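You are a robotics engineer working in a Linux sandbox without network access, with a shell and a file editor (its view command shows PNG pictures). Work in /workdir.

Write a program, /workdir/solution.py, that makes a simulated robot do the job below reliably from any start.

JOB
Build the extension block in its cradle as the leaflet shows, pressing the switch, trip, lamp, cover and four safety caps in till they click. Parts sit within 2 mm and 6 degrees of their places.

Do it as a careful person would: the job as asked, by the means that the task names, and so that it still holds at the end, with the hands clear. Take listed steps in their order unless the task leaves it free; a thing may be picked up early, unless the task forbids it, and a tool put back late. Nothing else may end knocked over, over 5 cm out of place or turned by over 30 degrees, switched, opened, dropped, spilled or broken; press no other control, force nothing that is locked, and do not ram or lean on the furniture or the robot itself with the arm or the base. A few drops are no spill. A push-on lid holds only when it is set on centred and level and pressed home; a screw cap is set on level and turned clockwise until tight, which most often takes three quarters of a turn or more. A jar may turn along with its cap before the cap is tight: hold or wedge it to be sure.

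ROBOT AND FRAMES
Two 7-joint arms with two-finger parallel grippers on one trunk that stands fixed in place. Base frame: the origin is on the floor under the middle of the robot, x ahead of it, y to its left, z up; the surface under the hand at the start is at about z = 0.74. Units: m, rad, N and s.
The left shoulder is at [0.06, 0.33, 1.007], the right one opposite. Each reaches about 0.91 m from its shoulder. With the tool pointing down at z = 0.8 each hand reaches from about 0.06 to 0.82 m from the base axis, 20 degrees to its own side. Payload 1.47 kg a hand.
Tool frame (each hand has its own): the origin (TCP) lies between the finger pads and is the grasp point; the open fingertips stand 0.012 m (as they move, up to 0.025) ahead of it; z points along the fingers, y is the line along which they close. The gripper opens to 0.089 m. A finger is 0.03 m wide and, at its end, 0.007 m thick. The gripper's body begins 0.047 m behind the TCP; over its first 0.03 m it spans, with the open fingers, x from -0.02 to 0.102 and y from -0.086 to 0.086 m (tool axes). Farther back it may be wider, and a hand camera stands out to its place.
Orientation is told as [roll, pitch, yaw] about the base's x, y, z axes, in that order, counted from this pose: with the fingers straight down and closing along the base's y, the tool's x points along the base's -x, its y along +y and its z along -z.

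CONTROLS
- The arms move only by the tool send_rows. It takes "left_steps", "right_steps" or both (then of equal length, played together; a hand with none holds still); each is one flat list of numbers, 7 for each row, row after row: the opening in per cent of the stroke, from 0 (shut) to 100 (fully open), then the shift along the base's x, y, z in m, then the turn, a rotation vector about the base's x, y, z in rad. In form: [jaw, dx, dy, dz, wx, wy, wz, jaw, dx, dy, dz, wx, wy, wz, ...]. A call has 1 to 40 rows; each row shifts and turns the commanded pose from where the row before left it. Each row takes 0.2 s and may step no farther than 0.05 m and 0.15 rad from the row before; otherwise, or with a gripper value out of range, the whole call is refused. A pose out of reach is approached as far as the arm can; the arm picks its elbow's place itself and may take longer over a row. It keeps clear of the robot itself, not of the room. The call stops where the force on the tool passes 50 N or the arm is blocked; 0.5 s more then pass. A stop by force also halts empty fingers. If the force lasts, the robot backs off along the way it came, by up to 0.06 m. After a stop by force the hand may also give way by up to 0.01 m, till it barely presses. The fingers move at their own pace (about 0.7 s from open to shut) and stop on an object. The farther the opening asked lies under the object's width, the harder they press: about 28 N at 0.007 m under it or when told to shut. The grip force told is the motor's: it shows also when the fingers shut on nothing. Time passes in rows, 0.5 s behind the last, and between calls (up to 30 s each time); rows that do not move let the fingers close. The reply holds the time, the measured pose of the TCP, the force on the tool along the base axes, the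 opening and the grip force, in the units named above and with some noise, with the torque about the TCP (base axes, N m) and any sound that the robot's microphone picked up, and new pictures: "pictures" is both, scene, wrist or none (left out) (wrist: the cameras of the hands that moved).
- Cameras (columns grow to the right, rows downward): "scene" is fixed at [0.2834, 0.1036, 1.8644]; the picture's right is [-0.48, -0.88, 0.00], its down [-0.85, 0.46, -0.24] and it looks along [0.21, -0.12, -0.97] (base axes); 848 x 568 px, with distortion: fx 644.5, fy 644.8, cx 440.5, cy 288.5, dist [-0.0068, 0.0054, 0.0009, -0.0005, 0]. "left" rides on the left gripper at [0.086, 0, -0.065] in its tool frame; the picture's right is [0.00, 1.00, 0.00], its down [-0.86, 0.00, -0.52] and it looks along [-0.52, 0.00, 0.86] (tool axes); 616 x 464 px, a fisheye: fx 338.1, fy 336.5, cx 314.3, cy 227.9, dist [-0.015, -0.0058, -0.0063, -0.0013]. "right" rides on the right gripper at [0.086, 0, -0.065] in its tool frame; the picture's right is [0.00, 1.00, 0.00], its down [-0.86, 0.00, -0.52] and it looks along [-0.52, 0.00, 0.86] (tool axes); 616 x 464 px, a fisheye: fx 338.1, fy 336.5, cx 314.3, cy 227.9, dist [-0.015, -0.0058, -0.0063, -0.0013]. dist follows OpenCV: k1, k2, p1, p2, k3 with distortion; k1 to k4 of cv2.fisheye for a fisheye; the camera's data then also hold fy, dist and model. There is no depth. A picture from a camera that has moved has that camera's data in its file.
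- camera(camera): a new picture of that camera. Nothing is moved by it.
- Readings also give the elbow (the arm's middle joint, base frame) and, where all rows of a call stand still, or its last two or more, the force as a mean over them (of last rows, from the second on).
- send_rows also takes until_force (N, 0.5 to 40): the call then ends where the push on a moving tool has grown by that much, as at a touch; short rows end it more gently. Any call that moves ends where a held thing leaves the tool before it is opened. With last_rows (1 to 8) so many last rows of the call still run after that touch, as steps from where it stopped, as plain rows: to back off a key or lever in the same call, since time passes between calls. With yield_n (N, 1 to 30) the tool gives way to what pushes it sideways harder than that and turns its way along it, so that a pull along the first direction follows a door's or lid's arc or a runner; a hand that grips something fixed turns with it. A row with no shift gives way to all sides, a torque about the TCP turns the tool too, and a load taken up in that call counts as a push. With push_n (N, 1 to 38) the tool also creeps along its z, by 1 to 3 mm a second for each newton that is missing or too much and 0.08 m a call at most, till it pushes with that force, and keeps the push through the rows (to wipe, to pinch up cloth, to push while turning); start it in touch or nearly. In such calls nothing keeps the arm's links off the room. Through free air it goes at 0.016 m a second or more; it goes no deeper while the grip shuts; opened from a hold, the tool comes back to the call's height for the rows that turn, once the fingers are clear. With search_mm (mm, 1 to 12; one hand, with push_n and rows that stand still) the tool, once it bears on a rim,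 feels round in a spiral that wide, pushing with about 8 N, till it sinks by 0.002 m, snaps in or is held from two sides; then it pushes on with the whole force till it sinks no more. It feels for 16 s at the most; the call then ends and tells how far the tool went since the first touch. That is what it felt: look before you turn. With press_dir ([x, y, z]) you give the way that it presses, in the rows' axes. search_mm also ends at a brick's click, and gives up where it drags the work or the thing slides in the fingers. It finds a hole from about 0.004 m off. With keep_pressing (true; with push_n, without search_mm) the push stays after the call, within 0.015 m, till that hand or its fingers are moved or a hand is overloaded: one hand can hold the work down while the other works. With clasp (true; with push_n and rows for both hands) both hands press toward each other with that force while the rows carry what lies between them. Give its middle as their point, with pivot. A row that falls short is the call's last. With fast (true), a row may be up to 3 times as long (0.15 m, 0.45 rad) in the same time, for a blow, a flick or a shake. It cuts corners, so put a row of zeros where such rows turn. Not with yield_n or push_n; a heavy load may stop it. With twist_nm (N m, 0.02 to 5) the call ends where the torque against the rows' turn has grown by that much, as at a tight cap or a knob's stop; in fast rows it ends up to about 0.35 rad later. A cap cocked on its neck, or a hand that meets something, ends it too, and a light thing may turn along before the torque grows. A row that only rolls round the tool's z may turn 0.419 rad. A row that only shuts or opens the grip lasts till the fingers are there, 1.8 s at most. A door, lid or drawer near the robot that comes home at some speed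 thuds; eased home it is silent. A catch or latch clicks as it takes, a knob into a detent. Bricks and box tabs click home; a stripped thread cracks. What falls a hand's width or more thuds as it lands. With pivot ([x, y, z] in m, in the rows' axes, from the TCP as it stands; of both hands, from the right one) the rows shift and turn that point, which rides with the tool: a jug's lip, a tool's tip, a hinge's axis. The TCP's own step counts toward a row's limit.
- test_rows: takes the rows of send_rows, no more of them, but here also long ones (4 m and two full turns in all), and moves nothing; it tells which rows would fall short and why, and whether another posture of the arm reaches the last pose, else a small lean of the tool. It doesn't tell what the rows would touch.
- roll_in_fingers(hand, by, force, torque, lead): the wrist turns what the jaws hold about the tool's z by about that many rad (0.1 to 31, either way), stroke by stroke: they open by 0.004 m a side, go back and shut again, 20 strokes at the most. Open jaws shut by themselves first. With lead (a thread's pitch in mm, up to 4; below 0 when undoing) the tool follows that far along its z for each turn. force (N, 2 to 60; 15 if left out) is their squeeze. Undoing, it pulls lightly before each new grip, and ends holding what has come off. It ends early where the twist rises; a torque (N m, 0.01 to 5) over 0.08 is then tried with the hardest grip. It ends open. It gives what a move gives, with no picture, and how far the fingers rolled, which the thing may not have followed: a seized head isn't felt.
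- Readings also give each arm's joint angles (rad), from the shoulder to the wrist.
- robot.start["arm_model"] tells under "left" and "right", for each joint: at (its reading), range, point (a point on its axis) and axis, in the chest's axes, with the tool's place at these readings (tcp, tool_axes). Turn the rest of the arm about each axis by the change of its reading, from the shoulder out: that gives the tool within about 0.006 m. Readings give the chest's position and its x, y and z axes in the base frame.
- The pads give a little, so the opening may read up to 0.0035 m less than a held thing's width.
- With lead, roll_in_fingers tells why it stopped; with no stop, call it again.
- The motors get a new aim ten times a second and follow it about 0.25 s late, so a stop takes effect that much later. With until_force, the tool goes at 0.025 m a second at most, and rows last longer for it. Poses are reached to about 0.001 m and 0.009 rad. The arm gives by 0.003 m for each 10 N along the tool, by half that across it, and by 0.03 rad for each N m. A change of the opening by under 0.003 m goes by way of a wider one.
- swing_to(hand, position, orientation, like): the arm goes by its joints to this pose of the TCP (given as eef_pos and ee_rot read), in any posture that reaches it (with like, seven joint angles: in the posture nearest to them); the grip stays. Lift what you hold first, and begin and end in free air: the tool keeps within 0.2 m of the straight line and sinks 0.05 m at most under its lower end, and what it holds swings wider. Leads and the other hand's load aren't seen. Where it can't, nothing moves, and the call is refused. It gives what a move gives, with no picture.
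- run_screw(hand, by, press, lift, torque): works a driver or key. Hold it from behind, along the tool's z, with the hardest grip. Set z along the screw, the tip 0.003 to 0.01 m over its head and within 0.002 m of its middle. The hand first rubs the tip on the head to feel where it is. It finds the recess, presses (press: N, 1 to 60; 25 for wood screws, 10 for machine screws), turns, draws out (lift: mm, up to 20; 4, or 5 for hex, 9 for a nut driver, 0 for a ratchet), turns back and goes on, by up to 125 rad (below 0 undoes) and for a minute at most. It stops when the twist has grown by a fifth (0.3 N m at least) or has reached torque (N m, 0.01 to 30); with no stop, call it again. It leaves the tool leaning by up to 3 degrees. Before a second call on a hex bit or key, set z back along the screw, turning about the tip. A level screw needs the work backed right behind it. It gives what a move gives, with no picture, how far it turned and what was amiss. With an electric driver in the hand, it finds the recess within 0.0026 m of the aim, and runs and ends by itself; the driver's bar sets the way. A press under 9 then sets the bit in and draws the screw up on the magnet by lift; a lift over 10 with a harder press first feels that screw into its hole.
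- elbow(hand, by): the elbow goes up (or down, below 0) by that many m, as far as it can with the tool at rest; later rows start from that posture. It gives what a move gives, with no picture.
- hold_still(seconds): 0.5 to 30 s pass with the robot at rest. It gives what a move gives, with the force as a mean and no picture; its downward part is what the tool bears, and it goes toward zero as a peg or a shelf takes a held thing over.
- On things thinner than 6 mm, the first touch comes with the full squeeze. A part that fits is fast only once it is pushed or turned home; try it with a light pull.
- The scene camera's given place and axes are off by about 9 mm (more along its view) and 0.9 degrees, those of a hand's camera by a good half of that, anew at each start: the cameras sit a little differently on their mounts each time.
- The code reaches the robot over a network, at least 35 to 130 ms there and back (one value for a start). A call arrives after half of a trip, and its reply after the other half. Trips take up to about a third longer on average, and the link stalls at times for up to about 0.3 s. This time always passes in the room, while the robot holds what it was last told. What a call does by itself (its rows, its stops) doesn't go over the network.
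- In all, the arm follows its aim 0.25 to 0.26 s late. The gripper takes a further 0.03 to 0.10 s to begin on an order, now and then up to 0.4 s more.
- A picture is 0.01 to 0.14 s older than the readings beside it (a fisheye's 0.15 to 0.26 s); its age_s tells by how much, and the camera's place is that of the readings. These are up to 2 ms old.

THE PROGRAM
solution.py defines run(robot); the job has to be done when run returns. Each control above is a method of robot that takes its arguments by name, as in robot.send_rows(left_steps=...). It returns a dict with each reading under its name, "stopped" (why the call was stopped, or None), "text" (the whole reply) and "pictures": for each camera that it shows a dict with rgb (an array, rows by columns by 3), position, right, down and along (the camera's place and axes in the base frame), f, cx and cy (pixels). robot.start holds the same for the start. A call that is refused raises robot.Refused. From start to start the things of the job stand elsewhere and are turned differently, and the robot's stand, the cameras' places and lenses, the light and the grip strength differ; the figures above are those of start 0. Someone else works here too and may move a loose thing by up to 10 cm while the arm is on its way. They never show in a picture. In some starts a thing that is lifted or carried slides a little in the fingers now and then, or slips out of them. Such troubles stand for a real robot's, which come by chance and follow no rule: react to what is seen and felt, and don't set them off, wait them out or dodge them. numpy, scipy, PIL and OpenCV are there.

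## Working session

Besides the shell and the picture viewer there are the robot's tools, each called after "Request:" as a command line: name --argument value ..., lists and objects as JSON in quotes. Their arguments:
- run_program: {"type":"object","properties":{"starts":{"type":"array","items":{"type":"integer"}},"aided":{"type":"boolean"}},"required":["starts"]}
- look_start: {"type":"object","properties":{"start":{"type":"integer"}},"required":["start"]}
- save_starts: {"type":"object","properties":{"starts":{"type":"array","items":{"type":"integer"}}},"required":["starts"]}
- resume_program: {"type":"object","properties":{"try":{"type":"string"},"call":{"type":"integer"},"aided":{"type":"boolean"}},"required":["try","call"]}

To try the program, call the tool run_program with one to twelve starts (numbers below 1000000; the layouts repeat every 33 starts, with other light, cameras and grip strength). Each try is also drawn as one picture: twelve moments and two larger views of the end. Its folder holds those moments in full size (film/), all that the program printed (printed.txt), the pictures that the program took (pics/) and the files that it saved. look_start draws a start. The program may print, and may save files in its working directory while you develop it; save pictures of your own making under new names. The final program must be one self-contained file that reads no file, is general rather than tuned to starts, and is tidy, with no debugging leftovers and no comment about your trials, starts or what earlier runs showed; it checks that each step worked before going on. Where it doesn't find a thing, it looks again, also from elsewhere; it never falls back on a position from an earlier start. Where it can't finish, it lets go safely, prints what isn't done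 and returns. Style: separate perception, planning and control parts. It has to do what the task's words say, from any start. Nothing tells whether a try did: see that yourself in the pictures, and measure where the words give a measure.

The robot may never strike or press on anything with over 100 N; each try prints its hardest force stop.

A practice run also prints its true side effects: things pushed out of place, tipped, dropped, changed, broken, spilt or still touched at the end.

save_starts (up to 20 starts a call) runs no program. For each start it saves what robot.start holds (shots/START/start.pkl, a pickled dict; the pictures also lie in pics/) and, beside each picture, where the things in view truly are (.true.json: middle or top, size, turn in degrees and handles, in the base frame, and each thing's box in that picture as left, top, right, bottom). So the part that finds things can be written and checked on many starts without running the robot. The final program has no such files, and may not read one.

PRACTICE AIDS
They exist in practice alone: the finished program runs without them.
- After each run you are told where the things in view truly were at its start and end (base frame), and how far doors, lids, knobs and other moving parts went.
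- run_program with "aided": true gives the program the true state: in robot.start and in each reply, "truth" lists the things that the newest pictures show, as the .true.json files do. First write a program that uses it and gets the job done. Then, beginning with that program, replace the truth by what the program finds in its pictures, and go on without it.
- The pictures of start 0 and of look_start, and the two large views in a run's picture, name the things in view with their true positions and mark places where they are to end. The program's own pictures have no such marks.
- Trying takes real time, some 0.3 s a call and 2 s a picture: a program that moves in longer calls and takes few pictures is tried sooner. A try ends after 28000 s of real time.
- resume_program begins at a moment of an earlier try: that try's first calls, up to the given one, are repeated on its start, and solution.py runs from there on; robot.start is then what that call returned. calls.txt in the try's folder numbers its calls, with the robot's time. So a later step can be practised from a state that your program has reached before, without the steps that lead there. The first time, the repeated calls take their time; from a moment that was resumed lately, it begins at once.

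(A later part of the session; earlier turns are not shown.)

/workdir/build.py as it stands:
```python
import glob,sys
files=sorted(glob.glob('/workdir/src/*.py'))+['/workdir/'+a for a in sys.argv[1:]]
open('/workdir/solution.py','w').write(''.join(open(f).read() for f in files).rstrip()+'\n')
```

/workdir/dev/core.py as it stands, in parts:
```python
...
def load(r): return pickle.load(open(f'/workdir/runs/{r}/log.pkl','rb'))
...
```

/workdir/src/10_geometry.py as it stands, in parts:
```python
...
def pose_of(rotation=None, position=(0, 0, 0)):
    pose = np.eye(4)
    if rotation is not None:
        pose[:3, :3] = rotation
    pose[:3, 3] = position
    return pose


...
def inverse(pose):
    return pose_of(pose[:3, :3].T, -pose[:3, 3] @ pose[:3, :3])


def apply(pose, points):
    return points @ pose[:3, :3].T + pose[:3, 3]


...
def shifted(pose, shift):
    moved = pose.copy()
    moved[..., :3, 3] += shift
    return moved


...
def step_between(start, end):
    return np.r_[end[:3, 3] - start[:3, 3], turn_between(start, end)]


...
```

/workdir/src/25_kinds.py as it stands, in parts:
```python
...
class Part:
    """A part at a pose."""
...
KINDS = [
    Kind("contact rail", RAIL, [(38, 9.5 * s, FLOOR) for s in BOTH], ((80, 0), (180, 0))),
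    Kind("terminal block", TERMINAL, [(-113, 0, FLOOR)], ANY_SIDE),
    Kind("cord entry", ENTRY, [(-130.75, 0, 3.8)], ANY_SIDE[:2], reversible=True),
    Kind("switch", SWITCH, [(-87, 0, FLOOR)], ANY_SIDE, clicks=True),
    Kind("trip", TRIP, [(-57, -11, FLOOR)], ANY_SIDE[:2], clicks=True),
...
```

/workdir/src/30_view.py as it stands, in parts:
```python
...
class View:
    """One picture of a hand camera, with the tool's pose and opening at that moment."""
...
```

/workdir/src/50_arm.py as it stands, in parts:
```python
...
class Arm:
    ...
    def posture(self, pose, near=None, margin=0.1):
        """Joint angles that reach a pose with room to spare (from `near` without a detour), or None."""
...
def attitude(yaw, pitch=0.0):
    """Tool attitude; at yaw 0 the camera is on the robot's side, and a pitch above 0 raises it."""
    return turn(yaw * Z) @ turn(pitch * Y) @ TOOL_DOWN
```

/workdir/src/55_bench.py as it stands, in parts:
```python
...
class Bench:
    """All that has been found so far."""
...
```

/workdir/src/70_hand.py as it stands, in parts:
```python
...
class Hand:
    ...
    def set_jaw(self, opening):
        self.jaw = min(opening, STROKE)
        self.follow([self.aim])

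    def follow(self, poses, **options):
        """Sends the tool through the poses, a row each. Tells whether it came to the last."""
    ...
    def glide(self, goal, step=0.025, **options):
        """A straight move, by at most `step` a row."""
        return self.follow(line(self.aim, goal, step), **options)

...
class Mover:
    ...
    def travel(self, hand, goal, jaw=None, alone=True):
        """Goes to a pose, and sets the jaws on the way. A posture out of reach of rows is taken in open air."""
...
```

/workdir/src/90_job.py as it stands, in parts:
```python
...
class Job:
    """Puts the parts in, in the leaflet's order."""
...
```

```bash
cd /workdir; cat src/20_models.py; ls -la --time-style=full-iso runs/014_start6 runs/014_start19 | head -30
```

```text
# ======================================================================================
# What the things look like (millimetres, z up from each thing's foot)
# ======================================================================================

(MAT, WOOD, PAD, BLUE, BLACK, SLATE, GREY, WHITE,
 ORANGE, BRASS, YELLOW, RED, GREEN, HOLE, NOT_GROUND) = range(15)
VIVID = [ORANGE, BRASS, YELLOW, RED, GREEN]
BOTH = (-1, 1)


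def pocket(x, y, length, width, top, wall=1.9):
    """The four chamfered walls of a pocket in the lower shell."""
    signs = np.array([(-1, -1), (1, -1), (1, 1), (-1, 1), (-1, -1)])
    outer = np.array([x, y]) + signs * np.array([length, width]) / 2
    inner = outer - signs * wall
    return [Solid(BLUE, [(*ring[k], z) for k in (i, i + 1)
                         for ring, z in ((outer, FLOOR), (outer, top), (inner, FLOOR), (inner, top - 1.75))])
            for i in range(4)]


FLOOR = 2.5
OUTLETS = (-22, 18, 58, 98)
SHELL = Shape(
    [box(BLUE, 264, 58, (0, FLOOR)), box(BLUE, (129.5, 132), 58, (0, 15)), box(BLUE, (-132, -129.5), 58, (0, 3.8))]
    + [box(BLUE, 264, sorted((26.5 * s, 29 * s)), (0, 15)) for s in BOTH]
    + [box(BLUE, (-132, -129.5), sorted((8.3 * s, 29 * s)), (0, 15)) for s in BOTH]
    + [box(BLUE, (x - 6, x + 6), sorted((24.1 * s, 26.1 * s)), (FLOOR, 19)) for s in BOTH for x in (-104, 122)]
    + pocket(-112.9, 0, 18.4, 28.6, 6) + pocket(-87, 0, 24.6, 34.6, 7.2) + pocket(-57, -11, 20.6, 22.6, 7.2)
    + [rod(BLUE, [(FLOOR, 14.9), (10.1, 14.9)], at=(-57, 14))]
    + [wall for s in BOTH for wall in pocket(38, 9.5 * s, 160.5, 7.35, 9.7)]
    + [wall for s in BOTH for x in OUTLETS for wall in pocket(x, 19.5 * s, 18.8, 9.25, 9.1)], pitch=5)
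SHELL_BULK = Shape([box(BLUE, 264, 58, (0, 15))], pitch=6)

# The board with the cradle and the holders, in the frame of the shell that lies in it.
TABLE_TOP, BOARD_THICKNESS = 0.74, 9
BOARD = Shape(
    [box(WOOD, 780, (-56, 179), (-BOARD_THICKNESS, 0)), box(PAD, 184, (62, 140), (-1, 0.2)),
     rod(WOOD, [(0, 21), (8, 21)], at=(-345, 42), sides=12), box(WOOD, (-245.5, -225.5), (-39.5, -6.5), (0, 4))]
    + [box(WOOD, (x - 13, x + 13), (y - 17, y + 17), (0, 12)) for x, y in ((205, -23), (271, -23), (337, -23), (205, 42))]
    + [box(WOOD, sorted((34 * s, 50 * s)), sorted((y + 1.9 * t, y + 7 * t)), (0, 5))
       for s in BOTH for t in BOTH for y in (80, 122)]
    + [box(WOOD, sorted((x * s, 142.4 * s)), sorted((y * t, 39.3 * t)), (0, 6.5))
       for s in BOTH for t in BOTH for x, y in ((132.4, 14), (113, 29.4))], pitch=6)

BOARD_TOP = TABLE_TOP + BOARD_THICKNESS * MM
BOARD_SLAB, BOARD_PAD = BOARD.solids[:2]

# The leaflet on its stand, from the middle of its lower edge.
LEAFLET = Shape([Solid(WHITE, [(210 * s, y, z) for s in BOTH for y, z in ((0, 0), (0, 6), (147, 261), (160, 0))])], pitch=30)
LEAFLET_FOOT = Shape([Solid(WHITE, [(210 * s, y, z) for s in BOTH for y, z in ((0, 0), (0, 6), (14, 30), (15, 0))]),
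                      box(MAT, 420, (-20, 0), (0, 0.1))], pitch=8)

RAIL = Shape([box(BRASS, 155.6, 3.3, (0, 11.2))]
             + [box(BRASS, (x - 5, x + 5), sorted((1.5 * s, 3 * s)), (7.9, 14))
                for x in (-60, -20, 20, 60) for s in BOTH], pitch=3)
TERMINAL = Shape([box(WHITE, 14.1, 24, (0, 12.9))]
                 + [rod(BRASS, [(12.9, 3.9), (14, 3.9)], at=(3 * s, 5 * t), sides=12) for s in BOTH for t in BOTH]
                 + [rod(HOLE, [(-7.15, 3.4), (7.15, 3.4)], at=(5 * s, 5.9), sides=12, axis="x") for s in BOTH], pitch=2)
ENTRY = Shape([box(SLATE, 3.25, 15, (0, 17.4)), rod(HOLE, [(-4.35, 7.6), (4.35, 7.6)], at=(0, 8.6), sides=12, axis="x")]
              + [box(SLATE, sorted((1.625 * s, 4.25 * s)), 21.6, (0, 17.4)) for s in BOTH], pitch=2)
SWITCH = Shape([box(BLACK, 19.6, 29.6, (0, 24.7)), box(RED, 17.3, 26.3, (24.7, 29.7)),
                box(RED, 17.3, 26.3, (29.7, 31.7), taper=(2.2, 2.2))])
TRIP = Shape([box(BLACK, 15.6, 17.6, (0, 24.5)), rod(YELLOW, [(24.5, 9.1), (30.6, 9.1), (32, 6)], sides=16)], pitch=2)
LAMP = Shape([rod(GREEN, [(0, 9.2), (24.7, 9.2)], sides=16),
              rod(GREEN, [(24.7, 7.5), (29.2, 7.5), (31.4, 4.3)], sides=16)], pitch=2)
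INSERT = Shape([box(GREY, 34.1, 45.2, (15.1, 24.5)), box(GREY, 29.2, 39.4, (24.5, 27.9))]
               + [box(GREY, 13.8, sorted((17.4 * s, 21.8 * s)), (0, 15.1)) for s in BOTH]
               + [rod(HOLE, [(15, 6.4), (28, 6.4)], at=(0, 9.5 * s), sides=12) for s in BOTH], pitch=3)
CAP = Shape([rod(ORANGE, [(11.6, 29.8), (12.7, 29.8)], sides=28), box(ORANGE, 6.8, 23.8, (12.7, 25))]
            + [rod(ORANGE, [(0, 2.4), (1.5, 4.2), (11.6, 4.2)], at=(0, 9.4 * s), sides=12) for s in BOTH], pitch=2)
COVER = Shape([box(WHITE, x, 58.4, (13.6, 15.6))
               for x in ((-132.2, -95.9), (-78.1, -37.1), (-6.9, 2.9), (33.1, 42.9), (73.1, 82.9), (113.1, 132.2))]
              + [box(WHITE, x, sorted((y * s, 29.2 * s)), (z, 15.6)) for s in BOTH
                 for x, y, z in ((264.4, 20.1, 13.6), ((-95.9, -78.1), 13.35, 13.6), (264.4, 26.7, 0))]
              + [box(WHITE, sorted((129.7 * s, 132.2 * s)), 58.4, (0, 15.6)) for s in BOTH]
              + [rod(HOLE, [(13.5, d), (15.7, d)], at=(-57, y), sides=12) for y, d in ((14, 8.3), (-11, 9.6))], pitch=5)

# One finger: y outward from the face of its pad, z back from its tip (negative).
FINGER = Shape([box(BLACK, 29.2, (0.2, 2.3), (-37.9, -0.2)), box(BLACK, 31.4, (2.3, 7.35), (-39, -1.3)),
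                box(BLACK, 16.5, (7.35, 13.8), (-36, -10.3))], pitch=2)
KNUCKLE = Shape([Solid(BLACK, [(x * s, y, z) for s in BOTH for x, y, z in (
    (14, 2, -38), (14, 15, -36), (12, 38, -52), (8, 60, -64), (8, 60, -92), (14, 2, -70))])], pitch=8)
# The gripper's body with its camera and plug, and the wrist behind it, in the tool frame.
PALM = Shape([Solid(WHITE, [(x * s, y * t, z) for s in BOTH for t in BOTH
                            for x, y, z in ((21, 45, -47), (30, 52, -65), (38, 52, -100), (38, 42, -150))]),
              Solid(BLACK, [(x, 15 * s, z) for s in BOTH
                            for x, z in ((72, -76), (98, -65), (110, -92), (84, -104))]),
              Solid(BLACK, [(x, 6 * s, z) for s in BOTH for x, z in ((30, -112), (30, -132), (80, -80), (80, -104))]),
              box(BLACK, (-58, -30), 46, (-130, -82)), rod(WHITE, [(-290, 96), (-150, 84)], sides=8)], pitch=10)


def fingertip_lead(opening):
    """How far the linkage puts the fingertips ahead of the tool's origin at an opening."""
    return np.sqrt(0.055 ** 2 - (opening / 2 - 0.009) ** 2) - 0.0299


def finger_poses(opening):
    """The two fingers' poses in the tool frame."""
    return [pose_of(np.diag([s, s, 1.0]), (0, s * opening / 2, fingertip_lead(opening))) for s in BOTH]


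def jaws(tool, opening):
    """The moving bodies of a gripper at a pose."""
    return [(shape, tool @ pose) for shape in (FINGER, KNUCKLE) for pose in finger_poses(opening)]


def gripper(tool, opening):
    return jaws(tool, opening) + [(PALM, tool)]


runs/014_start19:
total 59396
drwxr-xr-x  4 agent agent     4096 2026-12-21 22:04:36.595983403 +0000 .
drwxr-xr-x 29 agent agent     4096 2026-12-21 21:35:19.739922854 +0000 ..
-rw-r--r--  1 agent agent     8557 1970-01-01 00:00:00.000000000 +0000 calls.txt
drwxr-xr-x  2 agent agent     4096 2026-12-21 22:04:36.219983390 +0000 film
-rw-r--r--  1 agent agent  1466170 1970-01-01 00:00:00.000000000 +0000 film.png
-rw-r--r--  1 agent agent 59175458 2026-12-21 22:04:02.355982223 +0000 log.pks
drwxr-xr-x  2 agent agent    12288 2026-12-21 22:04:01.913705099 +0000 pics
-rw-r--r--  1 agent agent      284 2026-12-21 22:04:06.119982352 +0000 printed.txt
-rw-r--r--  1 agent agent   112867 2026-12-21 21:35:19.749495885 +0000 solution.py
-rw-r--r--  1 agent agent    14047 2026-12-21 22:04:06.119982352 +0000 trace.txt

runs/014_start6:
total 66028
drwxr-xr-x  4 agent agent     4096 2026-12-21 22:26:43.096029120 +0000 .
drwxr-xr-x 29 agent agent     4096 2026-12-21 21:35:19.739922854 +0000 ..
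-rw-r--r--  1 agent agent    12769 1970-01-01 00:00:00.000000000 +0000 calls.txt
drwxr-xr-x  2 agent agent     4096 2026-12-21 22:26:42.900029113 +0000 film
-rw-r--r--  1 agent agent  1491893 1970-01-01 00:00:00.000000000 +0000 film.png
-rw-r--r--  1 agent agent 65923505 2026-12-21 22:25:26.604026483 +0000 log.pks
drwxr-xr-x  2 agent agent    12288 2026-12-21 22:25:26.084026466 +0000 pics
-rw-r--r--  1 agent agent      503 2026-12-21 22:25:32.420026684 +0000 printed.txt
-rw-r--r--  1 agent agent   112867 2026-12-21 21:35:19.589623768 +0000 solution.py
-rw-r--r--  1 agent agent    23955 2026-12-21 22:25:32.420026684 +0000 trace.txt
```

```bash
cd /workdir; df -h . | tail -1; du -sh runs; sed -n 240,292p runs/014_start19/calls.txt; ls runs/014_start19/pics | sed -n 1,400p | tr '\n' ' ' | cut -c1-1500; cat dev/core.py
```

```text
/dev/vda        252G  2.9G   79G   4% /
1.2G	runs
240 596.8 s send_rows
241 600.1 s send_rows
242 601.1 s send_rows
243 609.0 s send_rows
244 612.6 s send_rows
245 614.3 s send_rows
246 617.6 s send_rows
247 619.0 s send_rows
248 622.1 s send_rows
249 623.2 s send_rows
250 626.4 s send_rows
251 627.4 s send_rows
252 635.2 s send_rows
253 639.0 s send_rows
254 640.0 s send_rows
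255 643.4 s send_rows
256 645.0 s send_rows
257 646.6 s send_rows
258 648.8 s send_rows
259 649.7 s send_rows
260 651.1 s send_rows
261 653.2 s send_rows
262 654.4 s send_rows
263 655.1 s send_rows
264 656.3 s send_rows
265 657.5 s send_rows
266 658.5 s send_rows
267 664.0 s send_rows
268 668.0 s send_rows
269 669.0 s send_rows
270 672.4 s send_rows
271 673.3 s send_rows
272 681.9 s send_rows
273 682.8 s send_rows
274 686.1 s send_rows
275 687.6 s send_rows
276 691.5 s send_rows
277 692.5 s send_rows
278 695.6 s send_rows
279 696.6 s send_rows
280 706.3 s send_rows
281 707.2 s send_rows
282 710.4 s send_rows
283 711.8 s send_rows
284 718.0 s send_rows
285 718.9 s send_rows
286 722.0 s send_rows
287 723.7 s send_rows
288 731.4 s send_rows
289 732.4 s send_rows
290 735.8 s send_rows
291 737.2 s send_rows
292 738.6 s send_rows
000_left.json 000_left.png 000_right.json 000_right.png 000_scene.json 000_scene.png 004_left.json 004_left.png 006_left.json 006_left.png 009_left.json 009_left.png 011_left.json 011_left.png 014_left.json 014_left.png 016_left.json 016_left.png 019_left.json 019_left.png 022_left.json 022_left.png 024_left.json 024_left.png 032_right.json 032_right.png 035_right.json 035_right.png 037_right.json 037_right.png 040_right.json 040_right.png 042_right.json 042_right.png 045_right.json 045_right.png 048_right.json 048_right.png 050_right.json 050_right.png 053_right.json 053_right.png 057_right.json 057_right.png 059_right.json 059_right.png 062_right.json 062_right.png 068_right.json 068_right.png 076_right.json 076_right.png 079_right.json 079_right.png 081_right.json 081_right.png 084_right.json 084_right.png 090_right.json 090_right.png 097_right.json 097_right.png 100_right.json 100_right.png 102_right.json 102_right.png 105_right.json 105_right.png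 110_right.json 110_right.png 121_right.json 121_right.png 129_right.json 129_right.png 131_right.json 131_right.png 135_left.json 135_left.png 141_left.json 141_left.png 148_left.json 148_left.png 151_left.json 151_left.png 156_left.json 156_left.png 163_right.json 163_right.png 169_right.json 169_right.png 178_right.json 178_right.png 181_right.json 181_right.png 183_right.json 183_right.png 186_left.json 186_left.png 192_left.json 192_left.png 199_left.json 199_left.png 201_left.json 201_left.png 204_left.json 204_left.png 206
import glob,sys,os,pickle,time
os.environ.setdefault('OMP_NUM_THREADS','1'); os.environ.setdefault('OPENBLAS_NUM_THREADS','1')
for _f in sorted(glob.glob('/workdir/src/*.py')): exec(compile(open(_f).read(),_f,'exec'))
np.set_printoptions(precision=3,suppress=True,linewidth=200)
_R0=np.diag([-1.,1,-1])
def toolpose(last,h): return pose_of(Rotation.from_euler('xyz',last[h+'_ee_rot']).as_matrix()@_R0,last[h+'_eef_pos'])
def campose(p):
    M=np.array([p['right'],p['down'],p['along']]).T
    u,_,vt=np.linalg.svd(M); return pose_of(u@vt,p['position'])
def load(r): return pickle.load(open(f'/workdir/runs/{r}/log.pkl','rb'))
def mkview(e,mount=NOMINAL_MOUNT,mode='tool'):
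    tag,h,o,last=e; p=o['pictures'][h]
    T=toolpose(last,h) if mode=='tool' else campose(p)@inverse(NOMINAL_MOUNT)
    v=View(p,T,last[h+'_width'],mount); v.tag=tag; v.hand=h; v.truth=o.get('truth'); v.last=last; v.pic=p
    return v
def overlay(view,bodies,S=4,pad=15,box=None,gamma=0.7,block=True,res=False):
    P=[];ED=[]
    for sh,po in bodies:
        e=Edges(view,sh,po,([b for b in view.fingers() if sh is not FINGER]+[b for b in bodies if b[1] is not po]) if block else ()); e.locate(po); P.append(e.pixels); ED.append(e)
    A=np.vstack(P)
    if box is None:
        if len(A)==0: return np.zeros((10,10,3),np.uint8)
        lo=np.maximum(A.min(0)-pad,0).astype(int); hi=np.minimum(A.max(0)+pad,view.lens.size).astype(int)
    else: lo=np.array(box[:2]); hi=np.array(box[2:])
    im=view.rgb[lo[1]:hi[1],lo[0]:hi[0],::-1]
    im=cv2.resize((255*(im/255.)**gamma).astype(np.uint8),None,fx=S,fy=S,interpolation=cv2.INTER_CUBIC)
    for k,e in enumerate(ED):
        for q,a in zip(e.pixels,e.along):
            u=(q-lo+0.5)*S-0.5; d=a*S*0.5
            cv2.line(im,tuple(((u-d)*16).astype(int)),tuple(((u+d)*16).astype(int)),[(0,0,255),(255,0,255),(0,255,255),(0,255,0)][k%4],1,cv2.LINE_AA,4)
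    return np.ascontiguousarray(im[::-1,::-1])
def tile(ims,out,W=1900):
    rows=[];cur=[];w=0
    for i in ims:
        i=i[:,:W]
        if w+i.shape[1]>W and cur: rows.append(cur);cur=[];w=0
        cur.append(i);w+=i.shape[1]
    rows.append(cur)
    R=[]
    for r in rows:
        H=max(i.shape[0] for i in r); a=np.hstack([cv2.copyMakeBorder(i,0,H-i.shape[0],0,0,0) for i in r]); R.append(a)
    W=max(a.shape[1] for a in R)
    cv2.imwrite(out,np.vstack([cv2.copyMakeBorder(a,0,0,0,W-a.shape[1],0) for a in R]))
```

```bash
cd /workdir; cat src/45_search.py src/40_fit.py
```

```text
# ======================================================================================
# Perception: finding things
# ======================================================================================

WORK_AREA = ((0.26, -0.62), (0.97, 0.62))


def ground_level(shell, points):
    """The height of the board or the table under points."""
    if shell is None:
        return np.full(points.shape[:-1], BOARD_TOP)
    return np.where(BOARD_SLAB.covers(apply(inverse(shell), points)), shell[2, 3], TABLE_TOP)


class Finder:
    """Searches a few sights for the things that lie on the bench."""

    CELL = 0.003

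    def __init__(self, sights, shell):
        self.sights, self.shell = sights, shell
        self.random = np.random.default_rng(0)

    def blank(self, bodies):
        for sight in self.sights:
            sight.blank(bodies)

    def consensus(self, area, colours, height):
        """A grid of points that high over the ground, and the share of the sights that see these colours there."""
        points = np.mgrid[area[0][0]:area[1][0]:self.CELL, area[0][1]:area[1][1]:self.CELL, 0:1][..., 0].transpose(1, 2, 0)
        points = points.astype(np.float32)
        points[..., 2] = ground_level(self.shell, points) + height
        sums, weights = np.zeros((2, *points.shape[:2]))
        for sight in self.sights:
            evidence, open_to_view = sight.at(points, np.array(colours)[:, None, None])
            weight = open_to_view * (0.25 / norm(points - sight.view.eye)) ** 4
            sums += weight * evidence.max(axis=0).clip(0)
            weights += weight
        return points, sums / (weights + 0.03)

    def _seeds(self, kind, area, count):
        """Places where the colours of a kind stand out."""
        points, values = self.consensus(area, [c for c in kind.shape.colours if c != HOLE], 0.007)
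        spacing = int(max(0.009, 0.12 * kind.shape.size.max()) / self.CELL)
        blur = 0.28 * np.median(kind.shape.size) / self.CELL
        values = cv2.GaussianBlur(values, (0, 0), blur) - cv2.GaussianBlur(values, (0, 0), 4 * blur)
        peaks = (values == cv2.dilate(values, np.ones((2 * spacing + 1,) * 2))) & (values > 0.04)
        return points[peaks][np.argsort(-values[peaks])][:count]

    def climb(self, kind, poses, scales, level, tries=24, stride=1):
        """Improves each pose by random steps of shrinking size, along the ground or in every way."""
        shape = kind.shape
        arms = np.sqrt(shape.size @ shape.size - shape.size ** 2) / 2
        spread = np.r_[0.002 + 0.08 * shape.size, 0.005 / arms]
        for scale in scales:
            steps = self.random.normal(size=(len(poses), tries, 6)) * spread * scale
            steps *= self.random.random(steps.shape) < 0.6
            steps[:, 0] = 0
            steps = steps.reshape(len(poses), -1, 3) @ np.swapaxes(poses[:, :3, :3], 1, 2)
            steps = steps.reshape(-1, 6) * ((1, 1, 0, 0, 0, 1) if level else 1)
            trials = np.repeat(poses, tries, axis=0)
            centres = apply_all(trials, shape.middle[None])[:, 0]
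            trials[:, :3, :3] = Rotation.from_rotvec(steps[:, 3:]).as_matrix() @ trials[:, :3, :3]
            trials[:, :3, 3] = centres + steps[:, :3] - trials[:, :3, :3] @ shape.middle
            net = coverage(self.sights, kind, trials, stride)[0].reshape(len(poses), tries)
            poses = trials.reshape(len(poses), tries, 4, 4)[np.arange(len(poses)), net.argmax(axis=1)]
        return poses, net.max(axis=1)

    def _guesses(self, kind, seeds, sectors):
        """For each seed and way of lying, the best turn within each of some sectors."""
        count = sectors * math.ceil(np.clip(kind.shape.size.max() / 0.003, 12, 48) / sectors)
        poses = np.array([shifted(turned_copies(rest, count), (*seed[:2], ground_level(self.shell, seed)))
                          for seed in seeds for rest in kind.rests]).reshape(-1, count // sectors, 4, 4)
        net = coverage(self.sights, kind, poses.reshape(-1, 4, 4), stride=3)[0].reshape(poses.shape[:2])
        return poses[np.arange(len(poses)), net.argmax(axis=1)]

    def spot(self, kind, area, count):
        """Rough poses of a kind at the likeliest few places of an area."""
        seeds = self._seeds(kind, area, 60)
        if len(seeds) == 0:
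            return []
        poses = self._guesses(kind, seeds, 2).reshape(len(seeds), -1, 4, 4)
        for scales, level, places, each in (((1.5, 1), True, 30, 4), ((2, 1.5, 1, 0.7), True, 16, 2), ((1, 0.7, 0.5), False, 16, 1)):
            moved, net = self.climb(kind, poses.reshape(-1, 4, 4), scales, level, stride=3)
            net = net.reshape(poses.shape[:2])
            kept = np.argsort(-net.max(axis=1))[:places, None]
            kept = kept, np.argsort(-net[kept[:, 0]], axis=1)[:, :each]
            poses, net = moved.reshape(poses.shape)[kept], net[kept]
        found = []
        for pose in poses[net > 0]:
            if not any(kind.overlaps(other, pose) for other in found):
                found.append(pose)
        return found[:count]

    def _showing(self, kind, pose):
        return [sight for sight in self.sights if coverage([sight], kind, pose[None])[1][0] > 20] or self.sights

    def fit(self, kind, pose, reaches=COARSE_TO_FINE[1:]):
        """The sighting nearest to a rough pose."""
        sights = self._showing(kind, pose)
        return Sighting(sights, kind, refine(sights, kind.shape, pose, FREE, reaches))

    def settle(self, free):
        """A sighting made to lie level on the ground, unless the part clearly leans on something."""
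        kind, sights = free.kind, self._showing(free.kind, free.pose)
        level = shifted(kind.nearest_rest(free.pose), (*free.centre[:2], ground_level(self.shell, free.centre)))
        if kind.slender:
            leaning = about(kind.centre(level), shortest_turn(level[:3, 0], free.pose[:3, 0])) @ level
            leaning = shifted(leaning, free.centre - kind.centre(level))
            free = Sighting(sights, kind, refine(sights, kind.shape, leaning, turned_spring(UNROLLED, leaning), (4, *FINE)))
        level = Sighting(sights, kind, refine(sights, kind.shape, level, LEVEL, FINE))
        apart = norm(apply(level.pose, kind.shape.corners) - apply(free.pose, kind.shape.corners)).max()
        if level.merit > free.merit * (0.9 if apart < 0.003 else 0.98):
            return level
        free.pose = shifted(free.pose, Z * max(0, TABLE_TOP - apply(free.pose, kind.shape.corners)[:, 2].min()))
        return free

    def _fit_best(self, kind, poses, count):
        """Sightings from those poses that have enough colour for them and differ in attitude."""
        net, rivals = coverage(self.sights, kind, np.array(poses))[0], []
        for k in np.argsort(-net):
            if net[k] >= net.max() - 0.4 * abs(net.max()) and all(kind.offset(poses[k], r)[1] > 0.25 for r in rivals):
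                rivals.append(poses[k])
        return [self.fit(kind, rival) for rival in rivals[:count]]

    def examine(self, kind, pose):
        """Tries every way of lying at the place of a rough pose; gives the best sighting."""
        level = self._guesses(kind, [kind.centre(pose)], 4)
        level = self.climb(kind, level, (1.5, 1, 0.7, 0.5, 0.4, 0.3), level=True, stride=2)[0]
        loose = self.climb(kind, np.array([pose, *level]), (1, 1, 0.7, 0.7, 0.5, 0.4, 0.3, 0.2), level=False, stride=2)[0]
        return self.confirm(max(self._fit_best(kind, [pose, *level, *loose], 8), key=Sighting.rank))

    def identify(self, part, radius):
        """The best sighting of a part at or near the place where it was last, or None."""
        kind, place = part.kind, part.centre[:2]
        others = [pose for pose in self.spot(kind, (place - radius, place + radius), 2) if kind.offset(pose, part.pose)[0] > 0.006]
        sightings = [self.examine(kind, pose) for pose in (part.pose, *others)]
        sightings = [s for s in sightings if s.trust > 1 and norm(s.centre[:2] - place) < 1.5 * radius]
        return max(sightings, key=Sighting.rank, default=None)

    def confirm(self, sighting):
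        """The best of a sighting and those attitudes that look much like it."""
        others = self._fit_best(sighting.kind, [sighting.pose @ flip for flip in sighting.kind.lookalikes], 8)
        return self.settle(max(sighting, *others, key=Sighting.rank))

    def take_stock(self, wanted, area=WORK_AREA):
        """Sightings of the kinds in a list, big ones first; what is found hides what is behind it."""
        wanted, found = list(wanted), []
        for least_skin in (0.02, 0.003, 0, 0):
            kinds = [kind for kind in KINDS if kind in wanted and kind.shape.skin_areas.sum() > least_skin]
            rivals = [self.fit(kind, pose) for kind in kinds for pose in self.spot(kind, area, wanted.count(kind) + 3)]
            for rival in sorted(rivals, key=lambda sighting: -sighting.quality):
                if rival.kind in wanted and rival.trust > 0.6 \
                        and coverage(self.sights, rival.kind, rival.pose[None])[1][0] > 0.5 * rival.seen:
                    sighting = self.examine(rival.kind, rival.pose)
                    if sighting.trust > 1:
                        wanted.remove(sighting.kind)
                        found.append(sighting)
                        self.blank([sighting.body])
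        return found

    def find_held(self, kind, pose, tool):
        """A part in the fingers, which may have slid between the pads."""
        spring = turned_spring(IN_HAND, tool)
        slides = [(0, 0, 0), *(np.vstack([np.eye(3), -np.eye(3)]) * (0.005, 0.005, 0.25))]
        starts = [tool @ pose_of(turn(Y * angle), (x, 0, z)) @ inverse(tool) @ pose for x, z, angle in slides]
        unmoved, *slid = [Sighting(self.sights, kind, refine(self.sights, kind.shape, start, spring, reaches))
                          for start, reaches in [(pose, FINE), *((start, COARSE_TO_FINE) for start in starts)]]
        best = max(slid, key=Sighting.rank)
        return best if best.merit > unmoved.merit + 0.1 * abs(unmoved.merit) else unmoved

    def find_seated(self, kind, pose, surroundings):
        """A part at or near its seat, where other things hide some of it."""
        for sight in self.sights:
            sight.blockers = surroundings
        return Sighting(self.sights, kind, refine(self.sights, kind.shape, pose, NEAR_SEAT, FINE))

    def clutter(self):
        """Points on top of whatever else lies about, such as cords and plugs."""
        points, taken = [], True
        for height in (0.004, 0.014):
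            grid, share = self.consensus(WORK_AREA, [NOT_GROUND], height)
            taken = taken & (cv2.morphologyEx(share, cv2.MORPH_OPEN, np.ones((2, 2))) > 0.6)
            points.append(grid[taken] + height * Z)
        return np.vstack(points)

    def find_shell(self):
        """The shell lies on the board; which end is which is left open."""
        return self.find_upright(SHELL_KIND, pose_of(position=BOARD_TOP * Z), np.arange(0.36, 0.76, 0.02),
                                 np.arange(-0.36, 0.37, 0.04), np.arange(20) * np.pi / 20)

    def find_upright(self, kind, frame, x, y, yaws):
        """The best level pose of a big thing, from a grid of places and turns in a frame."""
        poses = np.array([frame @ pose_of(rotation, (*place, 0)) for rotation in map(turn, np.outer(yaws, Z))
                          for place in itertools.product(x, y)])
        poses = poses[np.argsort(-coverage(self.sights, kind, poses)[0])[:8]]
        poses, net = self.climb(kind, poses, (1, 1, 0.7, 0.5, 0.4, 0.3), level=True)
        return poses[np.argmax(net)]

    def find_leaflet(self):
        """The leaflet stands behind the board and faces it."""
        pose = self.find_upright(LEAFLET_KIND, shifted(self.shell, Z * (TABLE_TOP - BOARD_TOP)),
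                                 np.arange(-0.3, 0.3, 0.03), np.arange(0.19, 0.36, 0.01), np.arange(-0.2, 0.21, 0.05))
        return refine(self.sights, LEAFLET, pose, LEVEL, (25, 15, 9, 6, 4))


# ======================================================================================
# Perception: exact poses
# ======================================================================================

FREE = stiffness_of(0.01, 0.3)
LEVEL = stiffness_of((0.02, 0.02, 1e-4), (1e-3, 1e-3, 0.5))
UNROLLED = stiffness_of(0.01, (0.01, 0.3, 0.3))
IN_HAND = stiffness_of((0.002, 0.0006, 0.002), (0.02, 0.06, 0.02))
NEAR_SEAT = stiffness_of(0.0015, 0.06)
COARSE_TO_FINE = (9, 6, 4, 2.5, 2, 1.5)
FINE = (3, 2, 1.5, 1.5)
EDGE_SHARE = 0.15
SIGHT_RANGE = 0.42


def matched_edges(sight, shape, pose, reach, outline=False):
    """A shape's edges in one sight, matched by colour from afar or by contrast from near."""
    outline = outline or reach > 3
    edges = Edges(sight.view, shape, pose, sight.blockers, outline)
    edges.keep(sight.at(apply(pose, shape.edge_points[edges.index]), MAT)[1])
    edges.locate(pose)
    if outline:
        edges.match_outline(sight.likeness(shape), reach)
    else:
        edges.match_contrast(reach)
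    return edges


def refine(sights, shape, pose, stiffness, reaches=COARSE_TO_FINE):
    """Fits a pose to the edges in the sights; a spring ties it to where it began."""
    centred = pose_of(position=shape.middle)
    start = pose = pose @ centred
    for reach in reaches:
        matches = [matched_edges(sight, shape, pose @ inverse(centred), reach) for sight in sights]
        pose = nudged(pose, robust_solve(
            np.vstack([edges.slopes(pose[:3, 3]) for edges in matches]), np.concatenate([e.misses for e in matches]),
            EDGE_SHARE * np.concatenate([e.weights for e in matches]), max(0.5, reach / 4), stiffness, step_between(pose, start)))
    return pose @ inverse(centred)


def coverage(sights, kind, poses, stride=1):
    """For each pose: the pixels that speak for it less those against, and all its pixels in view."""
    points, colours, areas = kind.aspects
    points, colours, inside = points[:, ::stride], colours[:, ::stride], kind.INSIDE // stride
    poses = poses.astype(np.float32)
    net, seen = np.zeros((2, len(poses)))
    centres = apply_all(poses, kind.shape.middle[None])[:, 0]
    for sight in sights:
        view = sight.view
        ways = view.eye - centres
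        near = np.flatnonzero((-ways @ view.camera[:3, 2] > 0.6 * norm(ways) - kind.shape.radius)
                              & (norm(ways) < SIGHT_RANGE + kind.shape.radius))
        aspect = np.argmax((ways[near, None] @ poses[near, :3, :3])[:, 0] @ kind.DIRECTIONS.T, axis=1)
        evidence, open_to_view = sight.at(apply_all(poses[near], points[aspect]), colours[aspect])
        pixels = areas[aspect] * (view.lens.focal[0] / norm(ways[near])) ** 2
        net[near] += pixels * (evidence[:, :inside].mean(axis=1) - evidence[:, inside:].clip(0).mean(axis=1))
        seen[near] += pixels * open_to_view[:, :inside].mean(axis=1)
    return net, seen


class Sighting(Part):
    """A pose of a part, with how well the sights bear it out."""

    def __init__(self, sights, kind, pose):
        super().__init__(kind, pose)
        (net,), (self.seen,) = coverage(sights, kind, pose[None])
        self.fill = net / max(self.seen, 1)
        outline, self.rim = self._support([matched_edges(s, kind.shape, pose, 3, outline=True) for s in sights], 2.5)
        creases, self.sharp = self._support([matched_edges(s, kind.shape, pose, 2) for s in sights], 1.0)
        self.merit = net + 8 * outline + 12 * creases

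    def _support(self, matches, tolerance):
        """The length in pixels of the edges that were found in place, and their share."""
        lengths = np.concatenate([self.kind.shape.pitch * norm(edges.rates) for edges in matches])
        found = lengths @ np.concatenate([edges.weights * np.exp(-(edges.misses / tolerance) ** 2) for edges in matches])
        return found, found / (lengths.sum() + 10)

    def rank(self):
        return self.merit

    @property
    def quality(self):
        return self.rim * self.sharp * np.clip(self.fill / 0.45, 0, 1) * self.seen / (self.seen + 400)

    @property
    def trust(self):
        """Above 1 for a thing that is really there."""
        return min(self.fill / 0.15, self.rim / 0.45, self.sharp / 0.4)


def calibrate(views, shell):
    """Fits a hand camera's mount, and the shell's pose, to views of the shell and the fingers."""
    mount, start = NOMINAL_MOUNT, shell
    sights = [Evidence(view) for view in views]
    wobbles = np.zeros((len(views), 6))
    springs = [stiffness_of(0.01, 0.015), stiffness_of((0.05, 0.05, 3e-4), (1e-4, 1e-4, 0.1))]
    springs = np.diag(np.concatenate([np.diag(s) for s in springs + [stiffness_of(3e-4, 0.002)] * len(views)]))
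    for reach in (30, 20, 12, 8, 4, 2.5, 2, 1.5, 1.5):
        slopes, matches = [], []
        for k, sight in enumerate(sights):
            view = sight.view
            view.set_mount(mount)
            to_tool = np.kron(np.eye(2), view.tool[:3, :3])
            for _, pose in view.fingers() if reach < 3 else ():
                matches.append(Edges(view, FINGER, pose))
                matches[-1].locate(pose)
                matches[-1].match_contrast(reach)
                slopes.append(np.pad(-matches[-1].slopes(view.eye) @ to_tool, ((0, 0), (0, len(springs) - 6))))
            view.set_mount(inverse(view.tool) @ nudged(view.camera, wobbles[k]))
            matches.append(matched_edges(sight, SHELL, shell, reach))
            by_camera = -matches[-1].slopes(view.eye)
            slopes.append(np.hstack([by_camera @ to_tool, matches[-1].slopes(shell[:3, 3]),
                                     np.kron(np.eye(len(views))[k], by_camera)]))
        misses, weights = np.concatenate([e.misses for e in matches]), np.concatenate([e.weights for e in matches])
        pull = np.r_[step_between(mount, NOMINAL_MOUNT), step_between(shell, start), -wobbles.ravel()]
        step = robust_solve(np.vstack(slopes), misses, 0.1 * weights, max(0.5, reach / 4), springs, pull)
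        mount, shell = nudged(mount, step[:6]), nudged(shell, step[6:12])
        wobbles += step[12:].reshape(-1, 6)
    return mount, shell, np.mean(np.abs(misses[weights > 0.5]) < 0.7)
```

```bash
cd /workdir; cat > dev/logs.py <<'EOF'
exec(open('/workdir/dev/core.py').read())
def records(run):
    out=[]
    with open(f'/workdir/runs/{run}/log.pks','rb') as f:
        while True:
            try: out.append(pickle.load(f))
            except EOFError: break
            except pickle.UnpicklingError: break
    return out
class Log:
    def __init__(s,run):
        s.recs=records(run); s.views={r[1]:r for r in s.recs if r[0]=='view'}
    def view(s,n):
        _,num,call,hand,p,tool,opening,mount,truth=s.views[n]
        p=dict(p); p['rgb']=cv2.imdecode(p['rgb'],1); v=View(p,tool,opening,mount); v.truth=truth; v.call=call; v.hand=hand; v.number=n; return v
    def of(s,tag): return [r for r in s.recs if r[0]==tag]
KIND={k.name:k for k in KINDS}
def bench_of(st):
    b=Bench(); b.shell=st['shell']; b.leaflet=st['leaflet']; b.clutter=st['clutter']
    b.loose=[Part(KIND[n],p) for n,p in st['loose']]; b.seated=[(KIND[n],next(x for x in KIND[n].seats if np.allclose(x,s))) for n,s in st['seated']]; return b
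EOF
cat > dev/a1.py <<'EOF'
exec(open('/workdir/dev/logs.py').read())
L=Log('014_start19')
for r in L.of('identify'):
    n=r[1][-1]+1; v=L.views[n]; k=KIND[r[2]]
    rel=inverse(r[4])@v[5]
    print(r[2],n,'LR'[v[3]],'tip in part',apply(rel,Z*0.035)*1000,'rot',np.degrees(Rotation.from_matrix(rel[:3,:3]).as_euler('xyz')), 'w',v[6])
EOF
python dev/a1.py; cat src/10_geometry.py | sed -n 1,125p; cat src/50_arm.py
```

```text
contact rail 21 R tip in part [19.814 -1.041 32.399] rot [179.822  -0.001  -0.21 ] w 0.0183
contact rail 26 R tip in part [18.978  1.025 33.647] rot [ 179.944    0.169 -179.682] w 0.0176
terminal block 31 R tip in part [ 4.696 -0.778 31.486] rot [ 179.886    0.056 -179.715] w 0.0356
terminal block 36 L tip in part [ 4.676  4.234 34.957] rot [179.843   0.407   0.049] w 0.0363
cord entry 41 R tip in part [-2.102 -1.207 38.246] rot [-179.884   -0.172   90.128] w 0.0204
switch 46 L tip in part [-2.045  0.544 44.006] rot [-179.88    -0.114  -90.205] w 0.0316
trip 51 L tip in part [ 4.427 -0.505 41.287] rot [-179.999   -0.346   -0.326] w 0.0296
lamp 56 L tip in part [ 5.432  1.022 42.197] rot [179.885 -15.012  -0.174] w 0.0209
outlet insert 61 L tip in part [-0.409  0.32  39.552] rot [-179.83     0.116 -179.953] w 0.0575
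outlet insert 66 L tip in part [-0.21  -0.325 41.324] rot [-179.945   -0.177    0.127] w 0.0573
outlet insert 71 R tip in part [-3.69   0.355 37.663] rot [-179.708   -0.287    0.062] w 0.0567
outlet insert 74 L tip in part [ 0.044 -1.167 38.823] rot [179.877  -0.113   0.009] w 0.0573
outlet insert 79 R tip in part [ 3.394  3.282 40.257] rot [-179.883  -14.893 -179.927] w 0.0567
outlet insert 82 R tip in part [ 3.55   1.169 40.591] rot [-179.887   14.897    0.125] w 0.0566
outlet insert 85 R tip in part [ 3.178  0.642 42.306] rot [179.835 -15.011 179.927] w 0.0564
cover 90 R tip in part [-0.832 -0.457 24.448] rot [ 179.825   -0.111 -179.823] w 0.0705
safety cap 95 L tip in part [ 1.338  2.426 40.235] rot [179.942   0.115 -90.132] w 0.0187
safety cap 100 R tip in part [-0.697 -1.219 39.941] rot [-180.       0.116  -90.021] w 0.0187
safety cap 105 R tip in part [ 0.192 -0.388 40.027] rot [179.887   0.001 -89.976] w 0.0187
safety cap 110 R tip in part [-1.688  0.841 38.999] rot [179.827  -0.171 -90.025] w 0.0186
import collections
import functools
import itertools
import math

import cv2
import numpy as np
from scipy.spatial import ConvexHull
from scipy.spatial.transform import Rotation

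cv2.setNumThreads(1)

# ======================================================================================
# Geometry: poses (4 x 4 matrices) and shapes made of convex solids
# ======================================================================================

MM = 0.001
X, Y, Z = np.eye(3)


def pose_of(rotation=None, position=(0, 0, 0)):
    pose = np.eye(4)
    if rotation is not None:
        pose[:3, :3] = rotation
    pose[:3, 3] = position
    return pose


def turn(vector):
    """Rotation matrix of a rotation vector."""
    return cv2.Rodrigues(np.asarray(vector, float))[0]


def turn_between(start, end):
    """Rotation vector (outer axes) that takes the attitude of one pose to another's."""
    return Rotation.from_matrix(end[:3, :3] @ start[:3, :3].T).as_rotvec()


def inverse(pose):
    return pose_of(pose[:3, :3].T, -pose[:3, 3] @ pose[:3, :3])


def apply(pose, points):
    return points @ pose[:3, :3].T + pose[:3, 3]


def about(point, rotation):
    """The motion that turns about a point."""
    return pose_of(rotation, point - rotation @ point)


def apply_all(poses, points):
    """The points (one set, or one for each pose) under each of many poses."""
    return points @ np.swapaxes(poses[:, :3, :3], 1, 2) + poses[:, None, :3, 3]


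def turned_copies(poses, count):
    """Each pose turned about the z axis in `count` even steps."""
    return (np.array([pose_of(turn(Z * 2 * np.pi * k / count)) for k in range(count)])[:, None] @ poses).reshape(-1, 4, 4)


def backed(tools, distance):
    """Tool poses drawn back along their own z."""
    return shifted(tools, -distance * tools[..., :3, 2])


def shifted(pose, shift):
    moved = pose.copy()
    moved[..., :3, 3] += shift
    return moved


def nudged(pose, step):
    """The pose shifted by step[:3] and turned about its own origin by step[3:]."""
    return pose_of(turn(step[3:]) @ pose[:3, :3], pose[:3, 3] + step[:3])


def step_between(start, end):
    return np.r_[end[:3, 3] - start[:3, 3], turn_between(start, end)]


def line(start, goal, step):
    """Poses along a straight move, at most `step` apart and near enough in angle for a row."""
    way = step_between(start, goal)
    count = int(max(1, np.ceil(norm(way[:3]) / step), np.ceil(norm(way[3:]) / 0.13)))
    return [nudged(start, way * (k + 1) / count) for k in range(count)]


def norm(vectors):
    return np.sqrt(np.sum(np.square(vectors), axis=-1))


def unit(vectors):
    return vectors / np.maximum(norm(vectors), 1e-12)[..., None]


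def perpendicular(direction):
    return unit(np.cross(direction, np.eye(3)[np.argmin(np.abs(direction))]))


def shortest_turn(start, end):
    """Smallest rotation that takes one unit vector to another."""
    axis = np.cross(start, end)
    angle = np.arctan2(norm(axis), start @ end)
    return turn(angle * (unit(axis) if norm(axis) > 1e-9 else perpendicular(start)))


class Solid:
    """A convex solid of one colour; its corners are given in millimetres."""

    def __init__(self, colour, corners):
        self.colour = colour
        self.corners = np.asarray(corners, float) * MM
        hull = ConvexHull(self.corners)
        alike = hull.equations[:, :3] @ hull.equations[:, :3].T > 1 - 1e-7
        first, face_of = np.unique(alike.argmax(axis=1), return_inverse=True)
        self.planes = hull.equations[first]
        self.edges = [(*self.corners[np.delete(hull.simplices[a], k)], face_of[a], face_of[b])
                      for a, neighbours in enumerate(hull.neighbors)
                      for k, b in enumerate(neighbours) if face_of[a] < face_of[b]]

    def covers(self, points):
        """Which points lie over or under the solid's bounding box."""
        return ((points[..., :2] > self.corners[:, :2].min(axis=0))
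                & (points[..., :2] < self.corners[:, :2].max(axis=0))).all(axis=-1)
# ======================================================================================
# Planning: what an arm can reach
# ======================================================================================

TOOL_DOWN = np.diag([-1.0, 1.0, -1.0])


class Arm:
    """Kinematics of one arm, from the model that the robot gives at the start."""

    EASY_POSTURE = np.array([0, 0.3, 0, 1.8, 0, 1.2, 0])
    STRETCHED_ELBOW = 0.45
    WRIST, REACH = 0.247, 0.725

    def __init__(self, start, side):
        model = start["arm_model"][side]
        chest = pose_of(np.transpose(start["chest axes"]), start["chest position"])
        self.readings = np.array(model["at"])
        self.points = apply(chest, np.array(model["point"]))
        self.axes = unit(np.array(model["axis"])) @ chest[:3, :3].T
        self.tool = tool_pose(start, side)
        self.limits = np.array(model["range"])
        self.limits[3, 0] = self.STRETCHED_ELBOW
        self.shoulder = self.points[0]
        self.outward = np.sign(self.shoulder[1])

    def forward(self, joints):
        """The tool's pose, and a point on each joint's axis with that axis."""
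        rotation, shift = np.eye(3), np.zeros(3)
        points, axes = np.empty((7, 3)), np.empty((7, 3))
        for k, change in enumerate(joints - self.readings):
            points[k], axes[k] = rotation @ self.points[k] + shift, rotation @ self.axes[k]
            rotation = rotation @ turn(self.axes[k] * change)
            shift = points[k] - rotation @ self.points[k]
        return pose_of(rotation, shift) @ self.tool, points, axes

    def posture(self, pose, near=None, margin=0.1):
        """Joint angles that reach a pose with room to spare (from `near` without a detour), or None."""
        wrist = pose[:3, 3] - self.WRIST * pose[:3, 2] - self.shoulder
        if not 0.1 < norm(wrist) < self.REACH:
            return None
        joints = self._first_guess(pose, wrist) if near is None else near.copy()
        pull = np.array([0, 0, 1.0, 0, 0.4, 0, 0]) if near is None else np.zeros(7)
        for count in range(40):
            tool, points, axes = self.forward(joints)
            miss = step_between(tool, pose) * (1, 1, 1, 0.25, 0.25, 0.25)
            if norm(miss) < 2e-4 and (count > 8 or near is not None):
                break
            slopes = np.vstack([np.cross(axes, tool[:3, 3] - points).T, 0.25 * axes.T])
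            solver = slopes.T @ np.linalg.inv(slopes @ slopes.T + 1e-4 * np.eye(6))
            excess = joints - np.clip(joints, self.limits[:, 0] + 0.45, self.limits[:, 1] - 0.45)
            wish = -(0.5 * pull * joints + excess) * (count < 10 and near is None)
            change = solver @ (miss - slopes @ wish) + wish
            joints += change * min(1.0, 0.4 / np.abs(change).max())
            if near is None:
                joints[6] = (joints[6] + np.pi) % (2 * np.pi) - np.pi
        else:
            return None
        inside = (joints > self.limits[:, 0] + margin) & (joints < self.limits[:, 1] - margin)
        return joints if inside.all() else None

    def _first_guess(self, pose, wrist):
        joints = self.EASY_POSTURE.copy()
        joints[0] = np.arctan2(wrist[1], wrist[0]) * self.axes[0, 2]
        tool, _, axes = self.forward(joints)
        aligned = pose_of(shortest_turn(tool[:3, 2], pose[:3, 2]) @ tool[:3, :3])
        joints[6] = turn_between(aligned, pose) @ pose[:3, 2] * np.sign(axes[6] @ tool[:3, 2])
        return joints

    def strain(self, tools):
        """A guess at how hard each pose is: a stretched arm, or the last joint near its stop."""
        wrists = tools[..., :3, 3] - self.WRIST * tools[..., :3, 2] - self.shoulder
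        reach = norm(wrists)
        facing = np.einsum("...j,...jk->...k", wrists * (1, 1, 0), tools[..., :3, :2])
        from_stop = np.abs(np.arctan2(facing[..., 1], -facing[..., 0]))
        costs = (np.maximum(reach - 0.67, 0) / 0.04) ** 2 + 2 * np.maximum(1 - from_stop / 0.5, 0)
        return np.where(reach < self.REACH - 0.008, costs, np.inf)

    def reaches(self, tool, *others):
        """Whether the arm takes a pose with its wrist well bent, and goes on from there to each of the others."""
        joints = self.posture(tool, margin=0.15)
        return joints is not None and abs(joints[5]) > 0.25 \
            and all(self.posture(other, near=joints) is not None for other in others)

    def attitudes(self, start, joints, goal, posture):
        """A function that blends one attitude into another the way round that the last joint can go."""
        roll = Z * (posture[6] - joints[6]) * np.sign(self.axes[6] @ self.tool[:3, 2])
        rest = turn_between(start, goal @ pose_of(turn(-roll)))
        return lambda share: turn(share * rest) @ start[:3, :3] @ turn(share * roll), norm(rest + start[:3, :3] @ roll)

    def follows(self, path, joints):
        """The posture in which the arm ends a path of tool poses, or None where it would stall."""
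        for pose in path:
            joints = self.posture(pose, near=joints, margin=0.05)
            if joints is None:
                break
        return joints


def tool_pose(reply, side):
    attitude = Rotation.from_euler("xyz", reply[f"{side}_ee_rot"]).as_matrix()
    return pose_of(attitude @ TOOL_DOWN, reply[f"{side}_eef_pos"])


def attitude(yaw, pitch=0.0):
    """Tool attitude; at yaw 0 the camera is on the robot's side, and a pitch above 0 raises it."""
    return turn(yaw * Z) @ turn(pitch * Y) @ TOOL_DOWN
```

```bash
cd /workdir; cat > dev/x_drift.py <<'EOF'

def run(robot):
    np.set_printoptions(precision=2, suppress=True, linewidth=200)
    job = Job(robot); L, R = job.hands
    out = open('trace.txt', 'w', buffering=1)
    def rep(tag, h):
        d = step_between(h.aim, h.pose); t = [l for l in h.link.readings['text'].split('\n') if not l.startswith(('left_', 'right_', 'chest', 'truth'))]
        print(tag, d[:3] * 1000, d[3:] * 1000, h.link.readings['stopped'], [x for x in t if 'joints allow' not in x], file=out)
    R.follow([R.aim] * 2); rep('start', R)
    for dx in (0.000049, 0.00044):
        R.follow([shifted(R.aim, -X * dx * (k + 1)) for k in range(30)]); rep('small %g' % dx, R)
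    rng = np.random.default_rng(1)
    for k in range(12):
        goal = pose_of(attitude(-rng.uniform(0.3, 2.8), rng.uniform(-0.3, 0.3)), (rng.uniform(0.4, 0.68), rng.uniform(-0.45, 0.0), rng.uniform(0.86, 0.92)))
        if R.arm.posture(goal) is None: continue
        job.mover.travel(R, goal, 0.05); rep('travel', R)
        R.follow([R.aim] * 2); rep('  still', R)
        R.glide(shifted(R.aim, -0.02 * Z), 0.005); rep('  down', R)
        R.glide(shifted(R.aim, -0.02 * Z), 0.005, until_force=5); rep('  guarded', R)
        R.set_jaw(0.01); rep('  jaw', R)
EOF
python build.py dev/x_drift.py
```

```text
(no output)
```

Request:
run_program --starts '[19]' --aided true

```text
start 19: the program ran to its end; ended at 113 s after 64 calls; force stops 0; side effects: none; picture: runs/015_start19/film.png
truly, at the start (base frame, m): brass contact rail middle [0.674, -0.364, 0.756], turned -179.0 degrees; brass contact rail middle [0.644, -0.227, 0.756], turned -91.0 degrees; white terminal block middle [0.669, -0.191, 0.756], turned -7.0 degrees; grey cord entry middle [0.692, -0.032, 0.758], turned 103.0 degrees; grey outlet insert middle [0.414, 0.292, 0.755], turned -1.0 degrees; grey outlet insert middle [0.697, -0.107, 0.764], turned 11.0 degrees; grey outlet insert middle [0.751, 0.241, 0.755], turned 44.0 degrees; grey outlet insert middle [0.437, 0.007, 0.755], turned -119.0 degrees; red rocker switch middle [0.594, -0.035, 0.765], turned 143.0 degrees; black overload trip middle [0.683, 0.283, 0.756], turned -42.0 degrees; green pilot lamp middle [0.662, 0.176, 0.765], turned 120.0 degrees; white block cover middle [0.664, -0.458, 0.757], turned 175.0 degrees; orange safety cap middle [0.419, -0.188, 0.753], turned 73.0 degrees; orange safety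 cap middle [0.443, -0.339, 0.753], turned -137.0 degrees; orange safety cap middle [0.443, -0.27, 0.753], turned 36.0 degrees; orange safety cap middle [0.426, -0.438, 0.753], turned -48.0 degrees
truly, at the end (base frame, m): brass contact rail middle [0.674, -0.364, 0.756], turned -179.0 degrees; brass contact rail middle [0.644, -0.227, 0.756], turned -91.0 degrees; white terminal block middle [0.669, -0.191, 0.756], turned -7.0 degrees; grey cord entry middle [0.692, -0.032, 0.758], turned 103.0 degrees; grey outlet insert middle [0.414, 0.292, 0.755], turned -1.0 degrees; grey outlet insert middle [0.697, -0.107, 0.764], turned 11.0 degrees; grey outlet insert middle [0.751, 0.241, 0.755], turned 44.0 degrees; grey outlet insert middle [0.437, 0.007, 0.755], turned -119.0 degrees; red rocker switch middle [0.594, -0.035, 0.765], turned 143.0 degrees; black overload trip middle [0.683, 0.283, 0.756], turned -42.0 degrees; green pilot lamp middle [0.662, 0.176, 0.765], turned 120.0 degrees; white block cover middle [0.664, -0.458, 0.757], turned 175.0 degrees; orange safety cap middle [0.419, -0.188, 0.753], turned 73.0 degrees; orange safety cap middle [0.443, -0.339, 0.753], turned -137.0 degrees; orange safety cap middle [0.443, -0.27, 0.753], turned 36.0 degrees; orange safety cap middle [0.426, -0.438, 0.753], turned -48.0 degrees
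```

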